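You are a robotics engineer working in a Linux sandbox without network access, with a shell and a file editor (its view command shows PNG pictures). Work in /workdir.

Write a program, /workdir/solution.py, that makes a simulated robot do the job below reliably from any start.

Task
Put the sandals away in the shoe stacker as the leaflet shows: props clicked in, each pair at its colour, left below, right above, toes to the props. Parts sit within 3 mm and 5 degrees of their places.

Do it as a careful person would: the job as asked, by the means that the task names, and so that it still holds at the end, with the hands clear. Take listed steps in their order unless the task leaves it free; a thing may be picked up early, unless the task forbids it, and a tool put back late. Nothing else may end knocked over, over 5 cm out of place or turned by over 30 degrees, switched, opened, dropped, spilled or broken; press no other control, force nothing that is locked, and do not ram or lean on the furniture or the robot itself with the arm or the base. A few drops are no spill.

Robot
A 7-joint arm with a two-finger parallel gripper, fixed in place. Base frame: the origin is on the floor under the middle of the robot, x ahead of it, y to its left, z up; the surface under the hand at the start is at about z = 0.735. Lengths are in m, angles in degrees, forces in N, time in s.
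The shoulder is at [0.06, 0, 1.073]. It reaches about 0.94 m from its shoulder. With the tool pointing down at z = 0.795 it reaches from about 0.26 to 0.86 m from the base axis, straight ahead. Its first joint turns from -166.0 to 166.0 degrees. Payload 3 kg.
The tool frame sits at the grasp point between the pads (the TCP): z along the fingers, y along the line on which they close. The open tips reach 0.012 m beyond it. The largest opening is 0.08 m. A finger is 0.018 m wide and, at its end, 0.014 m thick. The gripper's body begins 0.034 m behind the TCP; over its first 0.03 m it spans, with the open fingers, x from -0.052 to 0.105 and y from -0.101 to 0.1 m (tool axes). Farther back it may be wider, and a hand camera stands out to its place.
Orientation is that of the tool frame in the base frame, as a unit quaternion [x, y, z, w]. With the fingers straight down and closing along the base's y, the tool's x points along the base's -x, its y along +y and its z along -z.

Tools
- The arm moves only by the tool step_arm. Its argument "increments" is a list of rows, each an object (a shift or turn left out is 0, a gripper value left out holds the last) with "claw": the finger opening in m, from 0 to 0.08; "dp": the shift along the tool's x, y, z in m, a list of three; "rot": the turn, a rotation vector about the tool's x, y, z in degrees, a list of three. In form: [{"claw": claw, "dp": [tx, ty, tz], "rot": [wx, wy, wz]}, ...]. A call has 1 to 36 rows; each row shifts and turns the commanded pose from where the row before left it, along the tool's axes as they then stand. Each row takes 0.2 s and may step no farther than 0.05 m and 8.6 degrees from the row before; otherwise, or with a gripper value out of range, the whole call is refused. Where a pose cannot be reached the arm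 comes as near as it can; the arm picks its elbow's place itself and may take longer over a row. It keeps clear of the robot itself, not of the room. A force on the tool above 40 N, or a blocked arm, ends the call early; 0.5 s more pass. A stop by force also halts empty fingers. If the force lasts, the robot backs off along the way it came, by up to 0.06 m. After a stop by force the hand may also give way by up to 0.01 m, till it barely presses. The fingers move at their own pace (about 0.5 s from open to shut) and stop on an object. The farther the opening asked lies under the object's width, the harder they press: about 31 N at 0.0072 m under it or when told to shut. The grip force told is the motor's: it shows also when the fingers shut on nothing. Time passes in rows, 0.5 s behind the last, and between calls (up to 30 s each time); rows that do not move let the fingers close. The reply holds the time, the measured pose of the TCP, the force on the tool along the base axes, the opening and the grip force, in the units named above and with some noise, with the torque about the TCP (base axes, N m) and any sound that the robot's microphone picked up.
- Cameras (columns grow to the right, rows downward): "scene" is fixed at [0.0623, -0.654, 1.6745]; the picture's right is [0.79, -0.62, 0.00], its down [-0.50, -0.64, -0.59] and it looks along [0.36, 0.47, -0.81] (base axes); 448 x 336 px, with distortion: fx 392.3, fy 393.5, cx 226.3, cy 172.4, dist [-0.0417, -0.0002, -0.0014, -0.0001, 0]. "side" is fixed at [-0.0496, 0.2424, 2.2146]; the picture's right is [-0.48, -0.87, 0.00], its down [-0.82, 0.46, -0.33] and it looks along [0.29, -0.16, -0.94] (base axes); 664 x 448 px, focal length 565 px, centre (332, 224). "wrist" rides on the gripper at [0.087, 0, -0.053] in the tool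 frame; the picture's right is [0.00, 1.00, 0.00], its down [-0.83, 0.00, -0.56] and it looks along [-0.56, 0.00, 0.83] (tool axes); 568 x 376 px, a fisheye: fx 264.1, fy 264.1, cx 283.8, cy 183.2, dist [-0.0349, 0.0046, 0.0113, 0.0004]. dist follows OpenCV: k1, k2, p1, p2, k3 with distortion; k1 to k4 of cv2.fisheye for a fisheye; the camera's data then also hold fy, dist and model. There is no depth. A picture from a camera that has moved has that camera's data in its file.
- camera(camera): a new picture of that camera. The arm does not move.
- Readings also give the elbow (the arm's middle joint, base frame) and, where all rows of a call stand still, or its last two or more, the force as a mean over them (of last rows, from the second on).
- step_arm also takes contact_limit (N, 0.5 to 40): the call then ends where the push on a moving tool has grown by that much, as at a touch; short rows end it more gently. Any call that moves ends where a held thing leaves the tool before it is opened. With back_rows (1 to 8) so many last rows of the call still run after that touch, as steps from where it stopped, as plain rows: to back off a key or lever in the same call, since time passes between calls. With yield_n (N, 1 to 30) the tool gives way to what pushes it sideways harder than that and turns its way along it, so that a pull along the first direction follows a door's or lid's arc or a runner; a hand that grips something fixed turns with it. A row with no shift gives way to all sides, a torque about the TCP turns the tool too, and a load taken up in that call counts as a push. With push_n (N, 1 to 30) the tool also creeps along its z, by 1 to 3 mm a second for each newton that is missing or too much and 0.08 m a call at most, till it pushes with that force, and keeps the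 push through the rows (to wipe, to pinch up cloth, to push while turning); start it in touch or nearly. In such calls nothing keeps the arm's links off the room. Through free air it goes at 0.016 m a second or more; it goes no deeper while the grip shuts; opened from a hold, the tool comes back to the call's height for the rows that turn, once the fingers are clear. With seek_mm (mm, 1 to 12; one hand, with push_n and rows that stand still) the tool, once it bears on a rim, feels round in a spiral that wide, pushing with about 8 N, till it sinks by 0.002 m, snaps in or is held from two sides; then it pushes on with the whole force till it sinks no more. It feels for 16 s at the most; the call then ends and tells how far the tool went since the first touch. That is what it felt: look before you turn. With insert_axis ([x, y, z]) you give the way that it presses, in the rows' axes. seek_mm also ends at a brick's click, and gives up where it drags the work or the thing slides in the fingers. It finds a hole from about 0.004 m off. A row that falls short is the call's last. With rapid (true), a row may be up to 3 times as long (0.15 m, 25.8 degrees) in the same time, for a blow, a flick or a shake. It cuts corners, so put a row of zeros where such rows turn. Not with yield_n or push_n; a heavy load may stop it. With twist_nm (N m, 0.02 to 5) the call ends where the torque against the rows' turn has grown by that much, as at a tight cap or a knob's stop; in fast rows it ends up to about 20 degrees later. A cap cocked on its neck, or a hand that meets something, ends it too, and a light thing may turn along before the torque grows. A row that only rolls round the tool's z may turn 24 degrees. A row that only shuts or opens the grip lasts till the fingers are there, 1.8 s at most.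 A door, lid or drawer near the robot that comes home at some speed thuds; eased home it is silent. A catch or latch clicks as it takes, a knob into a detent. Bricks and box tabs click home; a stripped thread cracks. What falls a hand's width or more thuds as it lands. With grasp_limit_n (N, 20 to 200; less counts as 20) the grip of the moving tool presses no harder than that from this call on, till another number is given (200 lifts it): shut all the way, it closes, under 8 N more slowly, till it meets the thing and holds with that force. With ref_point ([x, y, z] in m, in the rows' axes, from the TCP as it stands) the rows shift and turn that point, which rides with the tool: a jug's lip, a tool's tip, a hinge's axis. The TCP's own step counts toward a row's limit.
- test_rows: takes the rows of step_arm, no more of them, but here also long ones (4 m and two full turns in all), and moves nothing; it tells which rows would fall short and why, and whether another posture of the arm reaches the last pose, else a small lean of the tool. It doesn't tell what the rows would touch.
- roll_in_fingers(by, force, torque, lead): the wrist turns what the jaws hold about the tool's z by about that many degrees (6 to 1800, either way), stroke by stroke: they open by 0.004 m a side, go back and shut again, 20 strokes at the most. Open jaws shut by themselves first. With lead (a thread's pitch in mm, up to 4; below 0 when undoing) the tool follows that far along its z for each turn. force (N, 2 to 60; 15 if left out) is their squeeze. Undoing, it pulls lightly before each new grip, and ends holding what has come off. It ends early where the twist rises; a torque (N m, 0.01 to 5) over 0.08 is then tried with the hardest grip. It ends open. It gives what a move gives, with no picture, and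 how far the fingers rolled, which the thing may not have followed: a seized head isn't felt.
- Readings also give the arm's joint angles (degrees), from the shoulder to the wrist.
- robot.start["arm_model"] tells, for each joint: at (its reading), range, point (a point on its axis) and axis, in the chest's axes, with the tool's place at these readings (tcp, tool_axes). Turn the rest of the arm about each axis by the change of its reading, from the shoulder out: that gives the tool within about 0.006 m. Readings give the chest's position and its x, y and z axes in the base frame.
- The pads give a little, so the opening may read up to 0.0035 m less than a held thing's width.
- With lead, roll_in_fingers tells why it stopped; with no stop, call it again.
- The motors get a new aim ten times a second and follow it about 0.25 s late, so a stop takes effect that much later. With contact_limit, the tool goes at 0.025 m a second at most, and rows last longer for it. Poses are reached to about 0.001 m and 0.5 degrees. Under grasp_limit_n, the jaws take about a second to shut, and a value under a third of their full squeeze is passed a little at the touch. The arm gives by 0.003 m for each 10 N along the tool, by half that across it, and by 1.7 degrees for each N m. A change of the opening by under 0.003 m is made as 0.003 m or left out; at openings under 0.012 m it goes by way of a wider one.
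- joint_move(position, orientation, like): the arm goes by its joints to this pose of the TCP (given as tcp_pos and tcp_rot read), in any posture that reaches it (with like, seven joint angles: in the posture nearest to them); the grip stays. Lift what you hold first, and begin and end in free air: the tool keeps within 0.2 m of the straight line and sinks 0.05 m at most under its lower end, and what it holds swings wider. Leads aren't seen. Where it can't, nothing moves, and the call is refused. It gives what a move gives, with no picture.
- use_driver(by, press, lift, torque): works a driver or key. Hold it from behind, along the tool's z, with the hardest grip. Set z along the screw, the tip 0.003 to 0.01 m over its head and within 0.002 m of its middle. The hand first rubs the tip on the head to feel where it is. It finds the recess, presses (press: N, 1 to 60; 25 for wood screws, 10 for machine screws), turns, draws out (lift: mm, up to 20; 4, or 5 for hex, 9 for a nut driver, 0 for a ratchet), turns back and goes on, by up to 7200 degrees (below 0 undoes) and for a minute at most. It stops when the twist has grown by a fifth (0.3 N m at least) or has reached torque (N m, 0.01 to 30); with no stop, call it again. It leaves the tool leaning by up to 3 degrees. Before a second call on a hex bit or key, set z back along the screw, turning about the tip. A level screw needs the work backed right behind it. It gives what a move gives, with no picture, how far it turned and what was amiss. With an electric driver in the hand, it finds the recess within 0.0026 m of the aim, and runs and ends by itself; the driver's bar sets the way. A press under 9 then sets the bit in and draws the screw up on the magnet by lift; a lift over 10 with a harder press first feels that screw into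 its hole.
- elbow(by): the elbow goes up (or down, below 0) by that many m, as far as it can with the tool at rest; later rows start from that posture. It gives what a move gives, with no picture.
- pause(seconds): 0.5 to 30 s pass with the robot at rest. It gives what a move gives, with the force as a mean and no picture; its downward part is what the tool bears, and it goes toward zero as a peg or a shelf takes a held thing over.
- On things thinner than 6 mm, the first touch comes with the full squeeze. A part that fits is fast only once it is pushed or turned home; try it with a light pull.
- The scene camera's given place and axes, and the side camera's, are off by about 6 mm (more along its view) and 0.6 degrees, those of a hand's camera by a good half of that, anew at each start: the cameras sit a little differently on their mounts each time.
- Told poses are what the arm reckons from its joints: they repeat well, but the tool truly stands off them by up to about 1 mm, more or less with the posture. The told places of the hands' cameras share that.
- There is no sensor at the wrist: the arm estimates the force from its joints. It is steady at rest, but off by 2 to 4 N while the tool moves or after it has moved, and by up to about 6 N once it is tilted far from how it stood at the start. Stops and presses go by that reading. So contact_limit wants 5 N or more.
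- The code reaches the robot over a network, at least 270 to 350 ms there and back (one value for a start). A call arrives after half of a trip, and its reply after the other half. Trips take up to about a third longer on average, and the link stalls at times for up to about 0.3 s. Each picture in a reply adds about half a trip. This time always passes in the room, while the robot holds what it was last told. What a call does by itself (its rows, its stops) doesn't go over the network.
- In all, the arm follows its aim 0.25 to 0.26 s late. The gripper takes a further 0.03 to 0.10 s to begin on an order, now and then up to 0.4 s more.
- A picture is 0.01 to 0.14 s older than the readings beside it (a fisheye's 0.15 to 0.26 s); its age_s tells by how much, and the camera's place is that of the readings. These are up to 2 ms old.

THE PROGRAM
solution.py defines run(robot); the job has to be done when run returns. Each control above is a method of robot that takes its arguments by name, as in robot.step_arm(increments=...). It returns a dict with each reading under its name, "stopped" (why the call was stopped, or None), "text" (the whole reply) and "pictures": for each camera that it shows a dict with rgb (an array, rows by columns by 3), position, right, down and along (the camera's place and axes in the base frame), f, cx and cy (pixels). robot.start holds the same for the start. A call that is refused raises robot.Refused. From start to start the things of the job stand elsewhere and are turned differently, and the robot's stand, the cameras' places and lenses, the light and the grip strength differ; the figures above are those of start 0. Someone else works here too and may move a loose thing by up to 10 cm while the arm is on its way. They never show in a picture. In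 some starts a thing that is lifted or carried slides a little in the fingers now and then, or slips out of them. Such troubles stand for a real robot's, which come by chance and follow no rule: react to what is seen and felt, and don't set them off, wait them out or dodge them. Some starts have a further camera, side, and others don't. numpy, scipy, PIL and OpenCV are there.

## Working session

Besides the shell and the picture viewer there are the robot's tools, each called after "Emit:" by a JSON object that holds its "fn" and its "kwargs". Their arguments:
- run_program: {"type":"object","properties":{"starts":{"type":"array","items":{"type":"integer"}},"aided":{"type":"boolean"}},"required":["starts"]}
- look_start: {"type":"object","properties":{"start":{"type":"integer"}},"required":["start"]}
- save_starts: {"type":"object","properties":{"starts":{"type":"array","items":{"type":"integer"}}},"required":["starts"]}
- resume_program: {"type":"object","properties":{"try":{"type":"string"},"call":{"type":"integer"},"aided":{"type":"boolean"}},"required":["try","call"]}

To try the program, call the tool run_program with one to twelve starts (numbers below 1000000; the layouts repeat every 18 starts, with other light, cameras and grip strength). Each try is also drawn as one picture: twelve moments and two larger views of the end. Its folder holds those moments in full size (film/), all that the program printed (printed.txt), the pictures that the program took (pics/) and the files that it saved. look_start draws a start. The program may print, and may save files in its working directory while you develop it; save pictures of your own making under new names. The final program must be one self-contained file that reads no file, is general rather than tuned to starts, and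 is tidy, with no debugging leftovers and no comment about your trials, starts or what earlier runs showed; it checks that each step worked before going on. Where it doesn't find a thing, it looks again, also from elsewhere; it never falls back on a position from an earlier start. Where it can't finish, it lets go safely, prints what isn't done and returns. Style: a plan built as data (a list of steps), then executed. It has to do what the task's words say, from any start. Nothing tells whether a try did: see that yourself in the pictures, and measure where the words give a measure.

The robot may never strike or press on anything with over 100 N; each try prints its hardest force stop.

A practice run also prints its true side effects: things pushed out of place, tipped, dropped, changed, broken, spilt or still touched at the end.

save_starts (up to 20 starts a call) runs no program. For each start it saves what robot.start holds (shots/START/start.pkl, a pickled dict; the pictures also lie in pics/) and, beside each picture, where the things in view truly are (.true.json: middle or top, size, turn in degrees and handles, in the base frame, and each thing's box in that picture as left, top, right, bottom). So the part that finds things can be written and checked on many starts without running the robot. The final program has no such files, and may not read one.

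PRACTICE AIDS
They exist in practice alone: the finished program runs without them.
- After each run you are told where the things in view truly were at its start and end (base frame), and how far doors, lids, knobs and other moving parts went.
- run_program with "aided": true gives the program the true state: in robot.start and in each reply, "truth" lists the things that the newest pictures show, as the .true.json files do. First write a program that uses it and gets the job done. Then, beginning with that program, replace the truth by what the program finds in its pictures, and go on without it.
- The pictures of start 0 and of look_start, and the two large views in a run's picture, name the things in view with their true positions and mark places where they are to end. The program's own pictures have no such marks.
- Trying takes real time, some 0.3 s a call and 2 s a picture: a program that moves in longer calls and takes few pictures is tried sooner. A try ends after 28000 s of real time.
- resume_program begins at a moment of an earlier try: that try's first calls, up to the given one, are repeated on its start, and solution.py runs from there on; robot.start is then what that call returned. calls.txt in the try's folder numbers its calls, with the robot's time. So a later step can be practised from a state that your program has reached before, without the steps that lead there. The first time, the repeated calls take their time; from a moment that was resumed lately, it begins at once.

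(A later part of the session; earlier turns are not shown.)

```bash
cd /workdir; cat src/d_arm.py src/e_scene.py
```

```text
# ----------------------------------------------------------------------------------------- arm

# A hand pose has its origin at the TCP, z from the fingers to the wrist and the camera towards -x.
TO_TOOL = np.diag([-1.0, 1.0, -1.0, 1.0])
PALM = boxes((-52, 52, -101, 101, 34, 100), (-108, -52, -45, 45, 34, 90), (-50, 50, -50, 50, 100, 260))


class Trouble(Exception):
    """Something has not gone as planned, and things may lie otherwise than was thought."""


class OutOfReach(Trouble):
    """The arm cannot go where it was to go."""


def fingers(opening):
    h = opening / 2
    return boxes(*[span for s in (-1, 1) for span in ((-9, 9, s * h, s * (h + 14), -12, 10),
                                                      (-10, 10, s * h, s * (h + 22), 10, 22),
                                                      (-12, 12, s * (h + 4), s * (h + 32), 22, 36))])


class Linkage:
    """The arm's joints, for telling which poses it reaches, and how."""

    def __init__(self, start):
        model, chest, tool = start['arm_model'], np.eye(4), np.eye(4)
        chest[:3] = np.c_[np.array(start['chest axes']).T, np.array(start['chest position']) * 1000]
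        tool[:3] = np.c_[Rotation.from_matrix(np.array(model['tool_axes']).T).as_matrix(),
                         np.array(model['tcp']) * 1000]
        self.at, self.hand = np.array(model['at']), chest @ tool @ TO_TOOL
        self.low, self.high = (np.array(model['range']) + (3, -3)).T
        self.low[3] = 42
        self.points = apply(chest, np.array(model['point']) * 1000)
        self.axes = np.array(model['axis']) @ chest[:3, :3].T

    def forward(self, joints):
        """The hand's pose, and each joint's axis and a point on it."""
        T, axes, points = np.eye(4), [], []
        turns = nudge(np.c_[np.zeros((7, 3)), self.axes * (joints - self.at)[:, None]])
        for turn, axis, point in zip(turns, self.axes, self.points):
            axes.append(T[:3, :3] @ axis)
            points.append(T[:3, :3] @ point + T[:3, 3])
            turn[:3, 3] = point - turn[:3, :3] @ point
            T = T @ turn
        return T @ self.hand, np.array(axes), np.array(points)

    def polar(self, T):
        """A pose's distance from the first joint's axis, and its bearing."""
        x, y = T[:2, 3] - self.points[0, :2]
        return np.hypot(x, y), np.degrees(np.arctan2(y, x))

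    def solve(self, hand):
        """Joint angles that give this hand pose with the elbow well up, or None."""
        bearing = self.polar(hand @ pose(z=200))[1]
        last = (bearing - heading(hand) + 225) % 360 - 225
        joints = rest = np.clip([bearing, 20, 0, 115, 0, 55, last], self.low, self.high)
        for k in range(40):
            T, axes, points = self.forward(joints)
            miss = np.r_[hand[:3, 3] - T[:3, 3], 5 * T[:3, :3] @ offset(T, hand)[3:]]
            if k > 8 and norm(miss) < 0.5:
                return joints
            J = np.vstack([np.radians(np.cross(axes, T[:3, 3] - points)).T, 5 * axes.T])
            pull = (rest - joints) * (0.05, 0.05, 0.5, 0, 0.25, 0, 0) * (k < 8)
            free = np.ones(7)
            for _ in range(2):
                step = np.linalg.solve((J * free).T @ (J * free) + 0.03 * np.eye(7),
                                       free * (J.T @ miss + 0.03 * pull))
                free = free * ((joints > self.low) | (step > 0)) * ((joints < self.high) | (step < 0))
            joints = np.clip(joints + step * min(1, 25 / abs(step).max()), self.low, self.high)
        return None

    def skirt(self, path):
        """The path, bent outwards where it would cut close past the robot's own body."""
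        least = min(340, self.polar(path[0])[0], self.polar(path[-1])[0])
        for T in path:
            T[:2, 3] += (T[:2, 3] - self.points[0, :2]) * max(0, least / self.polar(T)[0] - 1)
        return path

    def forearm(self, joints):
        """Boxes round the wrist joint and the forearm."""
        elbow, wrist = self.forward(joints)[2][3:5]
        places = [pose(*(wrist + share * (elbow - wrist))) for share in (0, 0.25, 0.5)]
        return np.array(places) @ boxes((-55, 55) * 3)


def between(start, goal, turn=None, step=30.0):
    """Poses at even steps on the straight way to the goal, turning by `turn` about the vertical."""
    turn = wrap(heading(goal) - heading(start)) if turn is None else turn
    lean = offset(pose(yaw=turn) @ start, goal) * (0, 0, 0, 1, 1, 1)
    shift = goal[:3, 3] - start[:3, 3]
    count = int(np.ceil(max(norm(shift) / step, (abs(turn) + norm(lean)) / 7, 1)))
    path = []
    for share in np.arange(1, count + 1) / count:
        path.append(pose(yaw=share * turn) @ start @ nudge(share * lean))
        path[-1][:3, 3] = start[:3, 3] + share * shift
    return path


class Arm:
    """Moves the hand from where it was last measured, and watches over what it holds."""

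    def __init__(self, robot):
        self.robot, self.linkage = robot, Linkage(robot.start)
        self.holding, self.sounds, self.stopped = False, '', ''
        self.read(robot.start)

    def read(self, reply):
        tool = np.eye(4)
        tool[:3] = np.c_[Rotation.from_quat(reply['tcp_rot']).as_matrix(), np.array(reply['tcp_pos']) * 1000]
        self.hand, self.joints = tool @ TO_TOOL, np.array(reply['joint angles'])
        self.opening, self.squeeze = reply['grip_width'] * 1000, reply['grasp_force']
        self.sounds += ''.join(row for row in reply['text'].splitlines() if row.startswith('heard'))

    def has_something(self):
        """Whether the fingers press on anything. A doubtful reading is taken a second time."""
        if self.squeeze < 2 or 'left the tool' in self.stopped:
            self.read(self.robot.pause(seconds=1))
        return self.squeeze >= 2 and self.opening > 6

    def rows(self, path):
        steps = [offset(A @ TO_TOOL, B @ TO_TOOL) for A, B in zip([self.hand, *path], path)]
        return [{'dp': (step[:3] / 1000).tolist(), 'rot': step[3:].tolist()} for step in steps]

    def send(self, rows, **options):
        """Run the rows; False if they were stopped."""
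        for first in range(0, len(rows), 36):
            reply = self.robot.step_arm(increments=rows[first:first + 36], **options)
            self.read(reply)
            self.stopped = reply['stopped'] or ''
            if self.holding and not self.has_something():
                raise Trouble('it slipped out of the fingers')
            if self.stopped:
                return False
        return True

    def can_follow(self, path):
        return 'fall short' not in self.robot.test_rows(increments=self.rows(path[::-1][::len(path) // 36 + 1][::-1]))['text']

    def follow(self, path):
        """Go along the path; a stop for a part that turns out to be still held does not end it."""
        for _ in range(4):
            if self.send(self.rows(path)):
                return
            if 'left the tool' not in self.stopped:
                break
            nearest = np.argmin([norm(offset(self.hand, T)) for T in path])
            path = between(self.hand, path[nearest]) + path[nearest + 1:]
        raise Trouble('the arm was stopped on its way')

    def glide(self, goal):
        self.follow(between(self.hand, goal, step=20))

    def settle(self, goal):
        """Go to a pose nearby, and take out what the arm falls short of it."""
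        for _ in range(6):
            miss = offset(self.hand, goal)
            if norm(miss[:2]) < 0.55 and abs(miss[2]) < 1.5 and norm(miss[3:]) < 0.45:
                break
            self.glide(goal if norm(miss) > 2.5 else self.hand @ nudge(0.6 * miss))

    def feel(self, goal, force, step=4.0):
        """Go slowly to the goal; False if the hand meets something first."""
        return self.send(self.rows(between(self.hand, goal, step=step)), contact_limit=force)

    def set_fingers(self, opening):
        self.send([{'claw': opening / 1000}])

    def swing(self, goal):
        """Go to a pose by the joints, which also brings the elbow up."""
        joints, tool = self.linkage.solve(goal), goal @ TO_TOOL
        self.read(self.robot.joint_move(position=(tool[:3, 3] / 1000).tolist(),
                                        orientation=Rotation.from_matrix(tool[:3, :3]).as_quat().tolist(),
                                        like=(self.joints if joints is None else joints).tolist()))

    def turns(self, goal):
        """The two ways round to the goal's heading, first the one that suits the last joint."""
        short = wrap(heading(goal) - heading(self.hand))
        joints = self.linkage.solve(goal)
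        bearings = wrap(self.linkage.polar(goal)[1] - self.linkage.polar(self.hand)[1])
        suits = short if joints is None else bearings + self.joints[6] - joints[6]
        return sorted((short, short - np.copysign(360, short)), key=lambda turn: abs(turn - suits))


# --------------------------------------------------------------------------------------- scene

TABLE_Z = 735.0
BOARD_Z, BAY_Z = TABLE_Z + 8, TABLE_Z + 22.5

# pose: the hand in the part's frame. opening, closing, parting: what the fingers are told before, for and
# after the grip. foam: the width of what they squash, if anything.
Grip = namedtuple('Grip', 'pose opening closing parting foam', defaults=[0])
# rests: the attitudes in which it may lie, upright first. twins: poses of it that are as good.
# echoes: wrong poses that look much like the right one. sag: extra room to leave under it when it is carried.
Kind = namedtuple('Kind', 'name shape grips rests twins echoes sag')


def leaning(x, y, z, yaws, pitches):
    """Hand poses over a point; a leaning hand is raised so that its tips go no deeper."""
    return [pose(x, y, z + 9 * abs(np.sin(np.radians(p))) + 12 * (np.cos(np.radians(p)) - 1), yaw, p)
            for p in pitches for yaw in yaws]


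def prop_kind():
    flat, sideways = pose(pitch=-90), pose(yaw=90, pitch=-90)
    grips = [Grip(pose(z=z, pitch=pitch), 80, 0, 76) for pitch in (0, -12, 12) for z in (52, 58)]
    grips += [Grip(pose(z=z) @ flat @ G, 80, 0, 78) for z in (57, 45, 30)
              for G in leaning(0, 0, 5.5, (0, 180), (22, 14, 7, 0, -20))]
    grips += [Grip(pose(z=56, yaw=90), 40, 0, 30)]
    grips += [Grip(pose(z=z) @ sideways @ pose(z=22, yaw=yaw, pitch=pitch), 40, 0, 30)
              for z in (52, 35) for pitch in (25, 0, -25) for yaw in (0, 180)]
    grips += [Grip(pose(z=14, pitch=180, yaw=90) @ pose(pitch=pitch), 40, 0, 30) for pitch in (0, 30)]
    rests = [pose(), pose(37, 0, 7.8, pitch=90), pose(37, 0, 35) @ inv(sideways)]
    return Kind('prop', PROP, grips, rests, [pose(), pose(yaw=180)], [], 20)


def deck_kind():
    grips = [Grip(G, opening, 0, 66) for opening in (74, 66) for x in (-15, -40, 15, -65, 45)
             for G in leaning(x, 0, 13.2, (0, 180), (0, -12, 12, -25))]
    echoes = [pose(x, yaw=yaw) for yaw in (0, 180) for x in (0, -20, 20)][1:]
    return Kind('deck', DECK, grips, [pose()], [pose()], [E @ pose(-3.6 * (E[0, 0] < 0)) for E in echoes], 30)


def sandal_kind(colour, side):
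    grips = [Grip(G, opening, 31, 56, 44.8) for opening in (68, 56) for x in (-21, -37, -8, -53)
             for G in leaning(x, 2.2 * side, 13.5, (0, 180), (0, -12, 12, -25))]
    grips += [Grip(G, 76, 44, 70, 57.5) for G in leaning(36, 0, 19, (0, 180), (0, -15, 15, -30))]
    grips += [Grip(pose(36, 0, 32, yaw, pitch), 54, 0, 50) for pitch in (0, 15, -15, 24, -24, -33) for yaw in (90, -90)]
    name = f"{'left' if side > 0 else 'right'} {colour} sandal"
    return Kind(name, sandal_shape(COLOURS[colour], side), grips, [pose()], [pose()], [], 30)


class Part:
    """A thing to be put in. Once it is seated, by a step of the plan, it rides with the base."""

    def __init__(self, kind):
        self.kind, self.pose, self.seated, self.clicked = kind, None, None, False

    def solids(self):
        return self.pose @ self.kind.shape.solids


def merit(shape, T, share, count, views):
    """How well a fitted pose is borne out, by its edges and its colours (0 to 1)."""
    weights = np.array([abs(weight) for _, _, weight in shape.patches])
    return 0.7 * share * min(1, count / 45) + 0.3 * likeness(shape, T[None], views)[0] @ weights / weights.sum()


class Scene:
    """Where the base, the board, the leaflet and the parts are, as far as the pictures have shown."""

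    def __init__(self):
        self.base = self.board = self.leaflet = self.grey = None
        self.mount, self.bays = np.eye(4), {}
        kinds = [prop_kind()] * 3 + [deck_kind()] * 3 + [sandal_kind(c, s) for c in COLOURS for s in (1, -1)]
        self.parts = [Part(kind) for kind in kinds]

    def others(self, *but):
        return [part for part in self.parts if part.pose is not None and part not in but]

    def solids(self, *but):
        """The boxes of everything that stands on the board, but for the parts named."""
        fixed = [T @ shape.solids for T, shape in ((self.base, BASE), (self.leaflet, LEAFLET)) if T is not None]
        return np.concatenate([np.zeros((0, 4, 4)), *fixed, *(part.solids() for part in self.others(*but))])

    def ground(self):
        """The boxes of the table, the board and the wall at the table's left end."""
        if self.board is None:
            return boxes((250, 1200, -900, 900, 0, TABLE_Z))
        table = boxes((-200, 600, -900, 700, -60, -8), (-600, 600, 585, 700, -60, 600))
        return self.board @ np.concatenate([BOARD.solids, table])

    def stacker(self):
        """The base and the parts seated on it, as one shape."""
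        whole = joined((BASE, pose()), *((p.kind.shape, inv(self.base) @ p.pose) for p in self.others() if p.seated))
        patches = [(points[~hidden(points + 2 * UP, 2000 * UP, whole.solids)], tint, weight)
                   for points, tint, weight in whole.patches if weight > 0]
        return whole._replace(patches=[patch for patch in patches if len(patch[0])])

    def move_base(self, seen):
        """Take over where on the board the base was seen, and what is seated on it."""
        base = pose(*seen[:2, 3], self.base[2, 3], heading(seen))
        for part in self.others():
            if part.seated:
                part.pose = base @ inv(self.base) @ part.pose
        self.base = base

    def sight_base(self, views):
        """The base's pose as these views show it, or None if it is not about where it was."""
        loose = [box for part in self.others() if not part.seated for box in part.solids()]
        T, share, count = fit(self.stacker(), self.base, views, (4, 4, 1.5, 0.3, 0.3, 1.5), loose,
                              (14, 8, 5, 3, 3, 2, 2))
        if count < 60 or share < 0.5:
            return None
        self.move_base(T)
        return T

    def find_base(self, views, frame, half):
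        """Search the views for the base; True if it is found."""
        shape = BASE if self.base is None else self.stacker()
        found = []
        for _, T in Survey(views, frame, half).candidates(shape, np.eye(4), 4, turns=72):
            T = home_in(shape, T, views, np.array((5, 5, 1, 0.1, 0.1, 3)))
            found.append(fit(shape, T, views, (8, 8, 5, 0.5, 0.5, 4), reaches=(8, 6, 4, 3, 3, 2)))
        T, share, count = max(found, key=lambda result: result[1])
        if share < 0.55 or count < 200:
            return False
        if self.base is None:
            self.base = at_height(T, BAY_Z)
        self.move_base(T)
        return True

    def calibrate(self, views):
        """Find how the camera sits on its mount, from views of the base with the hand turned about."""
        marks, sightings = lattice((-100, 0, 100), (-130, 0, 130), (0,)), []
        for view in views:
            T, share, count = fit(BASE, self.base, [view], (8, 8, 5, 1, 1, 2), reaches=(14, 8, 5, 3, 3, 2, 2))
            if share > 0.6 and count > 300:
                sightings.append((view, view.project(apply(T, marks)), view.sees(apply(T, marks))))

        def misses(x):
            points = apply(self.base @ pose(*x[6:]), marks)
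            rows = [(view.project(points, view.told @ nudge(x[:6])) - at)[seen] for view, at, seen in sightings]
            return np.r_[np.concatenate(rows, None), x[:3] / 6, x[3:6] / 0.6, self.base[2, 3] + x[8] - BAY_Z]

        if len(sightings) < 4:
            return False
        best = least_squares(misses, np.zeros(10), loss='soft_l1', f_scale=0.5)
        if np.median(abs(best.fun)) > 0.6:
            return False
        self.mount, self.base = nudge(best.x[:6]), self.base @ pose(*best.x[6:])
        for view in views:
            view.camera = view.told @ self.mount
        return True

    def read_colours(self, views):
        """Take the grey of the board beside the base, and then each bay's colour; True if all three show."""
        beside = apply(self.base, lattice(range(-200, 110, 10), [*range(-440, -165, 10), *range(170, 445, 10)], (-14.5,)))
        colours = np.vstack([sample(view.rgb, view.project(beside)[None])[0][view.sees(beside)] for view in views])
        self.grey = np.percentile(colours, 40, axis=0)
        for _ in range(3):
            self.grey = np.median(colours[abs(np.log((colours + 3) / (self.grey + 3))).max(1) < 0.25], axis=0)
        for view in views:
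            view.classify(self.grey)
        frame = Shape(None, [(BAY_FRAME, tint, 1) for tint in COLOURS.values()], None)
        marks = likeness(frame, np.array([self.base @ pose(y=y) for y in BAYS]), views)
        bays = {list(COLOURS)[row.argmax()]: y for row, y in zip(marks, BAYS)}
        self.bays = bays if len(bays) == len(BAYS) else {}
        return bool(self.bays)

    def find_board_and_leaflet(self, views):
        """Search for both near the base; True if both are found."""
        guess = home_in(BOARD, self.base @ pose(-50, 0, -14.5), views, np.array((30, 30, 0.1, 0.1, 0.1, 4)))
        self.board, share, _ = fit(BOARD, guess, views, (20, 20, 0.1, 0.1, 0.1, 3), self.solids(), (16, 12, 8, 5, 3, 3))
        found = []
        for _, T in Survey(views, self.board @ pose(270, 0, -8), (160, 200)).candidates(LEAFLET, pose(yaw=-40), 3, 16, 80):
            T = home_in(LEAFLET, T, views, np.array((4, 4, 0.1, 0.1, 0.1, 4)))
            found.append(fit(LEAFLET, T, views, (5, 5, 1, 0.3, 0.3, 5)))
        T, leaflet_share, count = max(found, key=lambda result: result[1])
        if leaflet_share > 0.7 and count > 60:
            self.leaflet = T
        return share > 0.4 and self.leaflet is not None

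    def sight(self, part, guess, views, doubt, echoes=True, reaches=(12, 8, 5, 3, 3, 2, 2)):
        """Fit a part from a guess and from its echoes: the best pose, its share of edges found, their count."""
        kind, others = part.kind, self.solids(part)
        best = fit(kind.shape, guess, views, doubt, others, reaches)
        if echoes and kind.echoes:
            fits = [best] + [fit(kind.shape, best[0] @ E, views, doubt, others, (4, 3, 2)) for E in kind.echoes]
            best = max(fits, key=lambda f: merit(kind.shape, *f, views) + 0.03 * (f is fits[0]))
        return best

    def is_gone(self, part, views):
        """Whether the views show that the part is not where it was."""
        _, share, count = self.sight(part, part.pose, views, (1.5, 1.5, 1, 1, 1, 1.5), False, (5, 3, 2))
        return count > 50 and share < 0.35

    def check(self, views):
        """Follow the parts that are still about where they were, and forget where the others were."""
        for part in sorted(self.others(), key=lambda part: -part.pose[2, 3]):
            T, share, count = self.sight(part, part.pose, views, (3, 3, 1, 1.5, 1.5, 3), reaches=(6, 4, 3, 2, 2))
            moved = offset(part.pose, T)
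            if count < 60 or part.clicked:
                continue
            if share < 0.5:
                part.pose, part.seated = None, None
            elif not part.seated or norm(moved[:3]) > 1.5 or norm(moved[3:]) > 2.5:
                part.pose, part.seated = T, None

    def search(self, views, strays):
        """Look for the parts whose places are not known: flat on the board or, as strays, anyhow on anything."""
        survey = Survey(views, self.board @ pose(50), (250, 600))
        doubt = np.array((5, 5, 7, 10, 10, 7) if strays else (4, 4, 1.5, 1.5, 1.5, 5))
        found, lost = [], {part.kind.name: part for part in self.parts if part.pose is None}
        for part in lost.values():
            kind = part.kind
            rests = [raised(rest, z) for rest in kind.rests for z in (0, 16, 36, 60)] if strays else kind.rests[:1]
            for rest in rests:
                for _, T in survey.candidates(kind.shape, rest, 4 + 2 * sum(p.kind is kind for p in self.parts)):
                    if self.is_free(kind, T, 8):
                        T, share, count = self.sight(part, home_in(kind.shape, T, views, doubt), views, doubt)
                        if count > 80:
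                            found.append((merit(kind.shape, T, share, count, views), kind, T))
        for mark, kind, T in sorted(found, key=lambda result: -result[0]):
            waiting = [part for part in self.parts if part.kind is kind and part.pose is None]
            if waiting and mark > 0.62 and self.is_free(kind, T, 4):
                waiting[0].pose = T

    def is_free(self, kind, T, slack):
        """Whether a part could be at this pose without lying in another or under the table."""
        solids = T @ kind.shape.solids
        taken = [part.solids() for part in self.others()]
        return corners(solids)[:, 2].min() > TABLE_Z - slack and all(gap(solids, S) > -slack for S in taken)
```

```bash
cd /workdir; cat src/f_hand.py
```

```text
# ------------------------------------------------------------------------------------ handling

# Hand poses for looking: for the base, in the robot's frame; then all round, in the base's frame.
OVERVIEWS = [pose(60, yaw=yaw) @ pose(390, 0, 1060, pitch=-20) for yaw in (22, -22, 62, -62)]
LOOKOUTS = [pose(-30, 290, 250, 0, -22), pose(-60, 60, 200, 80, -15), pose(-30, 0, 250, 0, -22),
            pose(-30, 0, 130, 0, 5), pose(-60, -60, 200, -80, -15), pose(-30, -290, 250, 0, -22)]
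FURTHER_LOOKOUTS = [pose(-110, -330, 170, -40, -15), pose(-110, -100, 170, 30, -30), pose(40, 0, 200, 0, -10),
                    pose(-110, 100, 170, -30, -30), pose(-110, 330, 170, 40, -15)]
STAND_OFF = pose(-25, 0, 80)
# How a part may have slid and swung in the fingers, and the space between their pads.
SLIDES = [pose(x, 0, z, pitch=pitch) for x, z, pitch in
          product((0, -6, 6), range(0, -36, -7), (0, -6, 6, -13, 13, -21, 21, -30, 30, -40, 40))]
PINCH = boxes((-9, 9, -40, 40, -10, 10))

# A way to take a part. at: its pose, or the twin of it that the grip is meant for.
Way = namedtuple('Way', 'strain at grip')


class Handler:
    """Looks at things, takes hold of them, carries them and sets them down."""

    def __init__(self, robot):
        self.robot, self.arm, self.scene = robot, Arm(robot), Scene()
        self.held = self.grip = self.load = None

    def body(self):
        """The boxes of the hand and of what it holds, in the hand's frame."""
        load = [self.load @ self.held.kind.shape.solids] if self.held else []
        return np.concatenate([PALM, fingers(self.arm.opening), *load])

    def route(self, goal, turn):
        """A way to the goal: up, across at the lowest height that is clear, and down."""
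        start, body = self.arm.hand, self.body()
        things, ground = self.scene.solids(self.held), self.scene.ground()
        hanging = max(T[2, 3] - corners(T @ body)[:, 2].min() for T in (start, goal))
        if self.held:
            sagged = inv(start) @ raised(start @ self.load, -self.held.kind.sag)
            body = np.concatenate([body, sagged @ self.held.kind.shape.solids])
        for z in BOARD_Z + 50 + hanging + np.arange(0, 350, 8):
            first, last = (at_height(T, max(T[2, 3], z)) for T in (start, goal))
            across = self.arm.linkage.skirt([first, *between(first, last, turn)])
            if all(gap(T @ body, things) > 18 and gap(T @ body, ground) > 0 for T in across):
                return [*between(start, first, step=20), *across, last, *between(last, goal, step=20)]
        return None

    def travel(self, goal):
        for regrouped in (False, True):
            for turn in self.arm.turns(goal):
                path = self.route(goal, turn)
                if path and self.arm.can_follow(path):
                    return self.arm.follow(path)
            if not regrouped:
                self.regroup(goal)
        raise OutOfReach('there is no clear way within reach')

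    def regroup(self, goal):
        """Take a posture that suits the goal, in free air high over the table."""
        linkage = self.arm.linkage
        bearing = linkage.polar(self.scene.base if self.scene.base is not None else goal)[1]
        home = pose(*linkage.points[0, :2], yaw=bearing) @ pose(420, 0, 1080)
        turn, goal_turn = (wrap(bearing - linkage.polar(T)[1]) for T in (self.arm.hand, goal))
        path = self.route(pose(*home[:3, 3], heading(self.arm.hand) + turn), turn)
        if path is None:
            raise OutOfReach('there is no clear way up')
        self.arm.follow(path)
        self.arm.swing(pose(*home[:3, 3], heading(goal) + goal_turn))

    def look(self):
        picture = self.robot.camera(camera='wrist')['pictures']['wrist']
        view = View(picture, self.arm.hand, fingers(self.arm.opening), self.scene.mount)
        view.classify(0.6 * np.median(view.rgb, axis=(0, 1)) if self.scene.grey is None else self.scene.grey)
        return view

    def look_from(self, T):
        """Take a picture from this pose, or from one higher up or nearer in that can be had."""
        T, linkage = T.copy(), self.arm.linkage
        while gap(T @ self.body(), self.scene.solids()) < 20:
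            T = raised(T, 10)
        for _ in range(20):
            if linkage.solve(T) is not None and gap(T @ self.body(), self.scene.ground()) > 5:
                break
            T[:2, 3] += (linkage.points[0, :2] - T[:2, 3]) * np.copysign(0.03, linkage.polar(T)[0] - 420)
        self.travel(T)
        return self.look()

    def find_base(self):
        self.scene.base = None
        for overview in OVERVIEWS:
            self.arm.glide(at_height(self.arm.hand, overview[2, 3]))
            if self.scene.find_base([self.look_from(overview)], overview @ pose(pitch=20) @ pose(z=BAY_Z - 1060), (330, 520)):
                return
        raise Trouble('the base is not to be seen')

    def survey(self):
        """Look all round, and bring the scene up to date."""
        scene, views = self.scene, []
        if not scene.bays:
            self.find_base()
        for lookouts in (LOOKOUTS, FURTHER_LOOKOUTS):
            middle = scene.base if scene.leaflet is None else scene.board @ pose(50, 0, 14.5)
            for T in lookouts:
                with suppress(OutOfReach):
                    views.append(self.look_from(middle @ T))
            if not scene.bays and not (scene.calibrate(views) and scene.read_colours(views)):
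                continue
            if scene.sight_base(views) is None and not scene.find_base(views, middle, (200, 250)):
                continue
            if scene.leaflet is None and not scene.find_board_and_leaflet(views):
                continue
            scene.check(views)
            for strays in (True,) if scene.others() else (False, True):
                if len(scene.others()) < len(scene.parts):
                    scene.search(views, strays)
            if len(scene.others()) == len(scene.parts) or lookouts is FURTHER_LOOKOUTS:
                return
        raise Trouble('the stacker and its leaflet could not be made out')

    def strain(self, part, at, grip, opening):
        """How awkward it is to have the part at this pose in this grip; infinite if it cannot be."""
        hand, body = at @ grip.pose, np.concatenate([PALM, fingers(opening)])
        if corners(hand @ body)[:, 2].min() < TABLE_Z - 2 or gap(grip.pose @ body, part.kind.shape.solids) < 1:
            return np.inf
        things = np.concatenate([self.scene.solids(part), self.scene.ground()])
        room = min(gap(raised(hand, h) @ body, things) for h in (4, 20, 45))
        if room < 2:
            return np.inf
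        linkage, twist = self.arm.linkage, 0
        for T in (hand, raised(hand, 55)):
            joints = linkage.solve(T)
            if joints is None or gap(linkage.forearm(joints), things) < 10:
                return np.inf
            at_limit = not linkage.low[6] + 5 < joints[6] < linkage.high[6] - 5
            twist = max(twist, max(0, abs(joints[2]) - 20) / 50 + 1.5 * at_limit)
        return 3 * max(0, 5 - room) + twist

    def ways(self, part, at, target=None):
        """The ways to take a part that lies at a pose, for a target if one is given."""
        for rank, grip in enumerate(part.kind.grips):
            strain = rank / 8
            if target is not None:
                suits = slant((target @ grip.pose)[:3, 2]) < 40 and abs(grip.pose[1, 1]) > 0.9
                strain += self.strain(part, target, grip, grip.parting) if suits else np.inf
            for twin in part.kind.twins if strain < np.inf else ():
                way = Way(strain + self.strain(part, at @ twin, grip, grip.opening), at @ twin, grip)
                if way.strain < np.inf:
                    yield way

    def best_way(self, part, at, target=None):
        """The least awkward of those ways, or None if there is none."""
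        best = None
        for way in self.ways(part, at, target):
            if best is None or way.strain < best.strain:
                best = way
            if best.strain < 1:
                break
        return best

    def spots(self, part, rest, near, shun=None):
        """Free spots on the board for a part in this attitude, those nearest to the given poses first."""
        board, solids, others = self.scene.board, part.kind.shape.solids, self.scene.solids(part)
        places = sorted((board @ pose(x, y) for x in range(-125, 126, 25) for y in range(-400, 401, 25)),
                        key=lambda T: sum(norm(T[:3, 3] - N[:3, 3]) for N in near))
        spots = [T for place in places for T in (place @ pose(yaw=yaw) @ rest for yaw in range(0, 360, 30))
                 if (abs(corners(inv(board) @ T @ solids)[:, :2]) < (165, 440)).all()
                 and gap(T @ solids, others) > 20 and (shun is None or gap(T @ solids, shun) > 55)]
        return spots[::len(spots) // 150 + 1]

    def stopover(self, part, target=None, shun=None):
        """A way to take a part, and a free spot from which it gets on towards the target; or None."""
        kind, body = part.kind, np.concatenate([PALM, fingers(80)])
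        ways = sorted(self.ways(part, part.pose), key=lambda way: way.strain)

        def serves(grip, rest):
            return corners(rest @ grip.pose @ body)[:, 2].min() > -2

        def onward(spot, rest):
            if rest is kind.rests[0]:
                way = self.best_way(part, spot, target)
                return way.strain if way else np.inf
            return min((self.strain(part, spot @ twin, grip, grip.opening) for twin in kind.twins
                        for grip in kind.grips if serves(grip, kind.rests[0])), default=np.inf)

        for rest in kind.rests:
            usable = [way for way in ways if serves(way.grip, rest)][:5]
            spots = self.spots(part, rest, [T for T in (part.pose, target) if T is not None], shun) if usable else []
            for bearable, way, spot in product((2, 8, 99), usable, spots):
                if self.strain(part, spot, way.grip, way.grip.parting) < bearable and onward(spot, rest) < bearable:
                    return way, spot
        return None

    def approach(self, part, way):
        """Go up to a part and find its pose closely; False if the grip then no longer suits."""
        part.pose, grip = way.at, way.grip
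        self.arm.set_fingers(grip.opening)
        if abs(self.arm.joints[2]) > 50:
            self.regroup(part.pose @ grip.pose)
        views = [self.look_from(part.pose @ grip.pose @ STAND_OFF)]
        T, share, count = self.scene.sight(part, part.pose, views, (6, 6, 2, 2, 2, 6))
        if merit(part.kind.shape, T, share, count, views) < 0.6:
            part.pose = part.seated = None
            raise Trouble(f'the {part.kind.name} is not where it was')
        part.pose = T
        for other in self.scene.others(part):
            if not other.seated and gap(other.solids(), part.solids()) < 60 and self.scene.is_gone(other, views):
                raise Trouble(f'the {other.kind.name} has been moved')
        return self.strain(part, T, grip, grip.opening) < np.inf

    def pick(self, part, grip):
        arm, goal = self.arm, part.pose @ grip.pose
        self.grip = grip
        self.travel(raised(goal, 40))
        if not arm.feel(goal, 8):
            if arm.hand[2, 3] - goal[2, 3] > 4:
                raise Trouble(f'the fingers met something at the {part.kind.name}')
            arm.glide(raised(arm.hand, 1))
        arm.set_fingers(grip.closing)
        if not arm.has_something():
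            raise Trouble(f'the fingers missed the {part.kind.name}')
        part.seated, arm.holding = None, True
        self.held, self.load = part, inv(arm.hand) @ part.pose

    def sight_load(self, views):
        """Find how the held part sits in the fingers, in which it may have slid or swung; False if unclear."""
        part, hand = self.held, self.arm.hand
        squash = self.arm.opening / self.grip.foam if self.grip.foam else 1
        shape = joined((part.kind.shape, np.diag([1, squash, 1, 1]) @ self.load))
        doubt, others = (3, 1.5, 3, 1.5, 4, 2), self.scene.solids(part)
        fits = [fit(shape, hand, views, doubt, others, (8, 5, 3, 2, 2))]
        if fits[0][1] < 0.75:
            fits += [fit(shape, hand @ slide, views, doubt, others, (12, 8, 5, 3, 2, 2))
                     for slide in SLIDES if gap(slide @ shape.solids, PINCH) < 0]
        T, share, count = max(fits, key=lambda f: merit(shape, *f, views) + 0.06 * (f is fits[0]))
        if share < 0.45 or count < 30:
            return False
        part.pose = T @ self.load
        self.load = inv(hand) @ part.pose
        return True

    def line_up(self, place, hovers):
        """Bring the held part over a place on the base, by sight; returns the hand's pose for that place."""
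        (high, low), name = hovers, self.held.kind.name
        goal, hover = self.scene.base @ place @ inv(self.load), high
        self.travel(raised(goal, hover))
        for _ in range(6):
            views = [self.look()]
            seen, base = self.sight_load(views), self.scene.sight_base(views)
            slide = offset(self.grip.pose, inv(self.load))
            if not seen or norm(slide[:3]) > 14 or norm(slide[3:]) > 20:
                raise Trouble(f'the {name} has shifted too far in the fingers')
            if base is None:
                raise Trouble('the base is not where it was')
            before, goal = goal, base @ place @ inv(self.load)
            if gap(goal @ PALM, self.scene.solids(self.held)) < 2:
                raise Trouble(f'there is no room for the hand to put the {name} in')
            change = abs(offset(before, goal)).max()
            if hover == low and change < 1:
                break
            hover = low if change < 4 else high
            self.arm.glide(raised(goal, hover))
        self.arm.settle(raised(goal, low))
        return goal

    def lower(self, goal):
        """Let the held part down until it bears; False if that is well above the goal."""
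        for force in (6, 9):
            self.arm.feel(raised(goal, -1.5), force, step=3)
            if self.arm.hand[2, 3] - goal[2, 3] < 3:
                return True
        return False

    def click_in(self, goal):
        """Push the held part into its socket until it snaps; False if it stays on the rim."""
        arm = self.arm
        arm.sounds = ''
        arm.feel(goal, 10, step=2)
        if 'snap' not in arm.sounds and arm.hand[2, 3] - goal[2, 3] > 6:
            arm.send([{}] * 8, push_n=25, seek_mm=3, insert_axis=(-UP @ (arm.hand @ TO_TOOL)[:3, :3]).tolist())
        if 'snap' not in arm.sounds and arm.hand[2, 3] - goal[2, 3] > 8:
            return False
        for force in (25, 30):
            if 'snap' not in arm.sounds:
                arm.send([{}] * 10, push_n=force)
        self.held.clicked = arm.sounds.rfind('snap') > arm.sounds.rfind('pop')
        return True

    def release(self):
        part, self.held, self.arm.holding = self.held, None, False
        part.pose = self.arm.hand @ self.load
        self.arm.set_fingers(self.grip.parting)

    def set_down(self, spot):
        """Put the held part on a spot of the board."""
        self.travel(raised(spot @ inv(self.load), 45))
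        if self.sight_load([self.look()]):
            with suppress(OutOfReach):
                self.travel(raised(spot @ inv(self.load), 15))
        self.arm.feel(raised(self.arm.hand, -50), 7)
        self.release()

    def let_go(self):
        """After trouble: put down what is still held, and draw the open hand up."""
        arm, part = self.arm, self.held
        with suppress(Trouble, self.robot.Refused):
            if part and arm.has_something():
                grip = self.grip._replace(pose=inv(self.load))
                spots = (spot for rest in part.kind.rests for spot in self.spots(part, rest, [arm.hand]))
                spot = next((spot for spot in spots if self.strain(part, spot, grip, grip.parting) < 8), None)
                if spot is not None:
                    self.set_down(spot)
        if self.held:
            arm.holding = False
            if arm.has_something():
                arm.feel(at_height(arm.hand, TABLE_Z), 8)
            self.release()
            part.pose = None
        if self.grip and arm.opening < self.grip.parting - 3:
            arm.set_fingers(self.grip.parting)
        arm.send(arm.rows(between(arm.hand, at_height(arm.hand, max(arm.hand[2, 3], BAY_Z + 150)), step=15)))
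```

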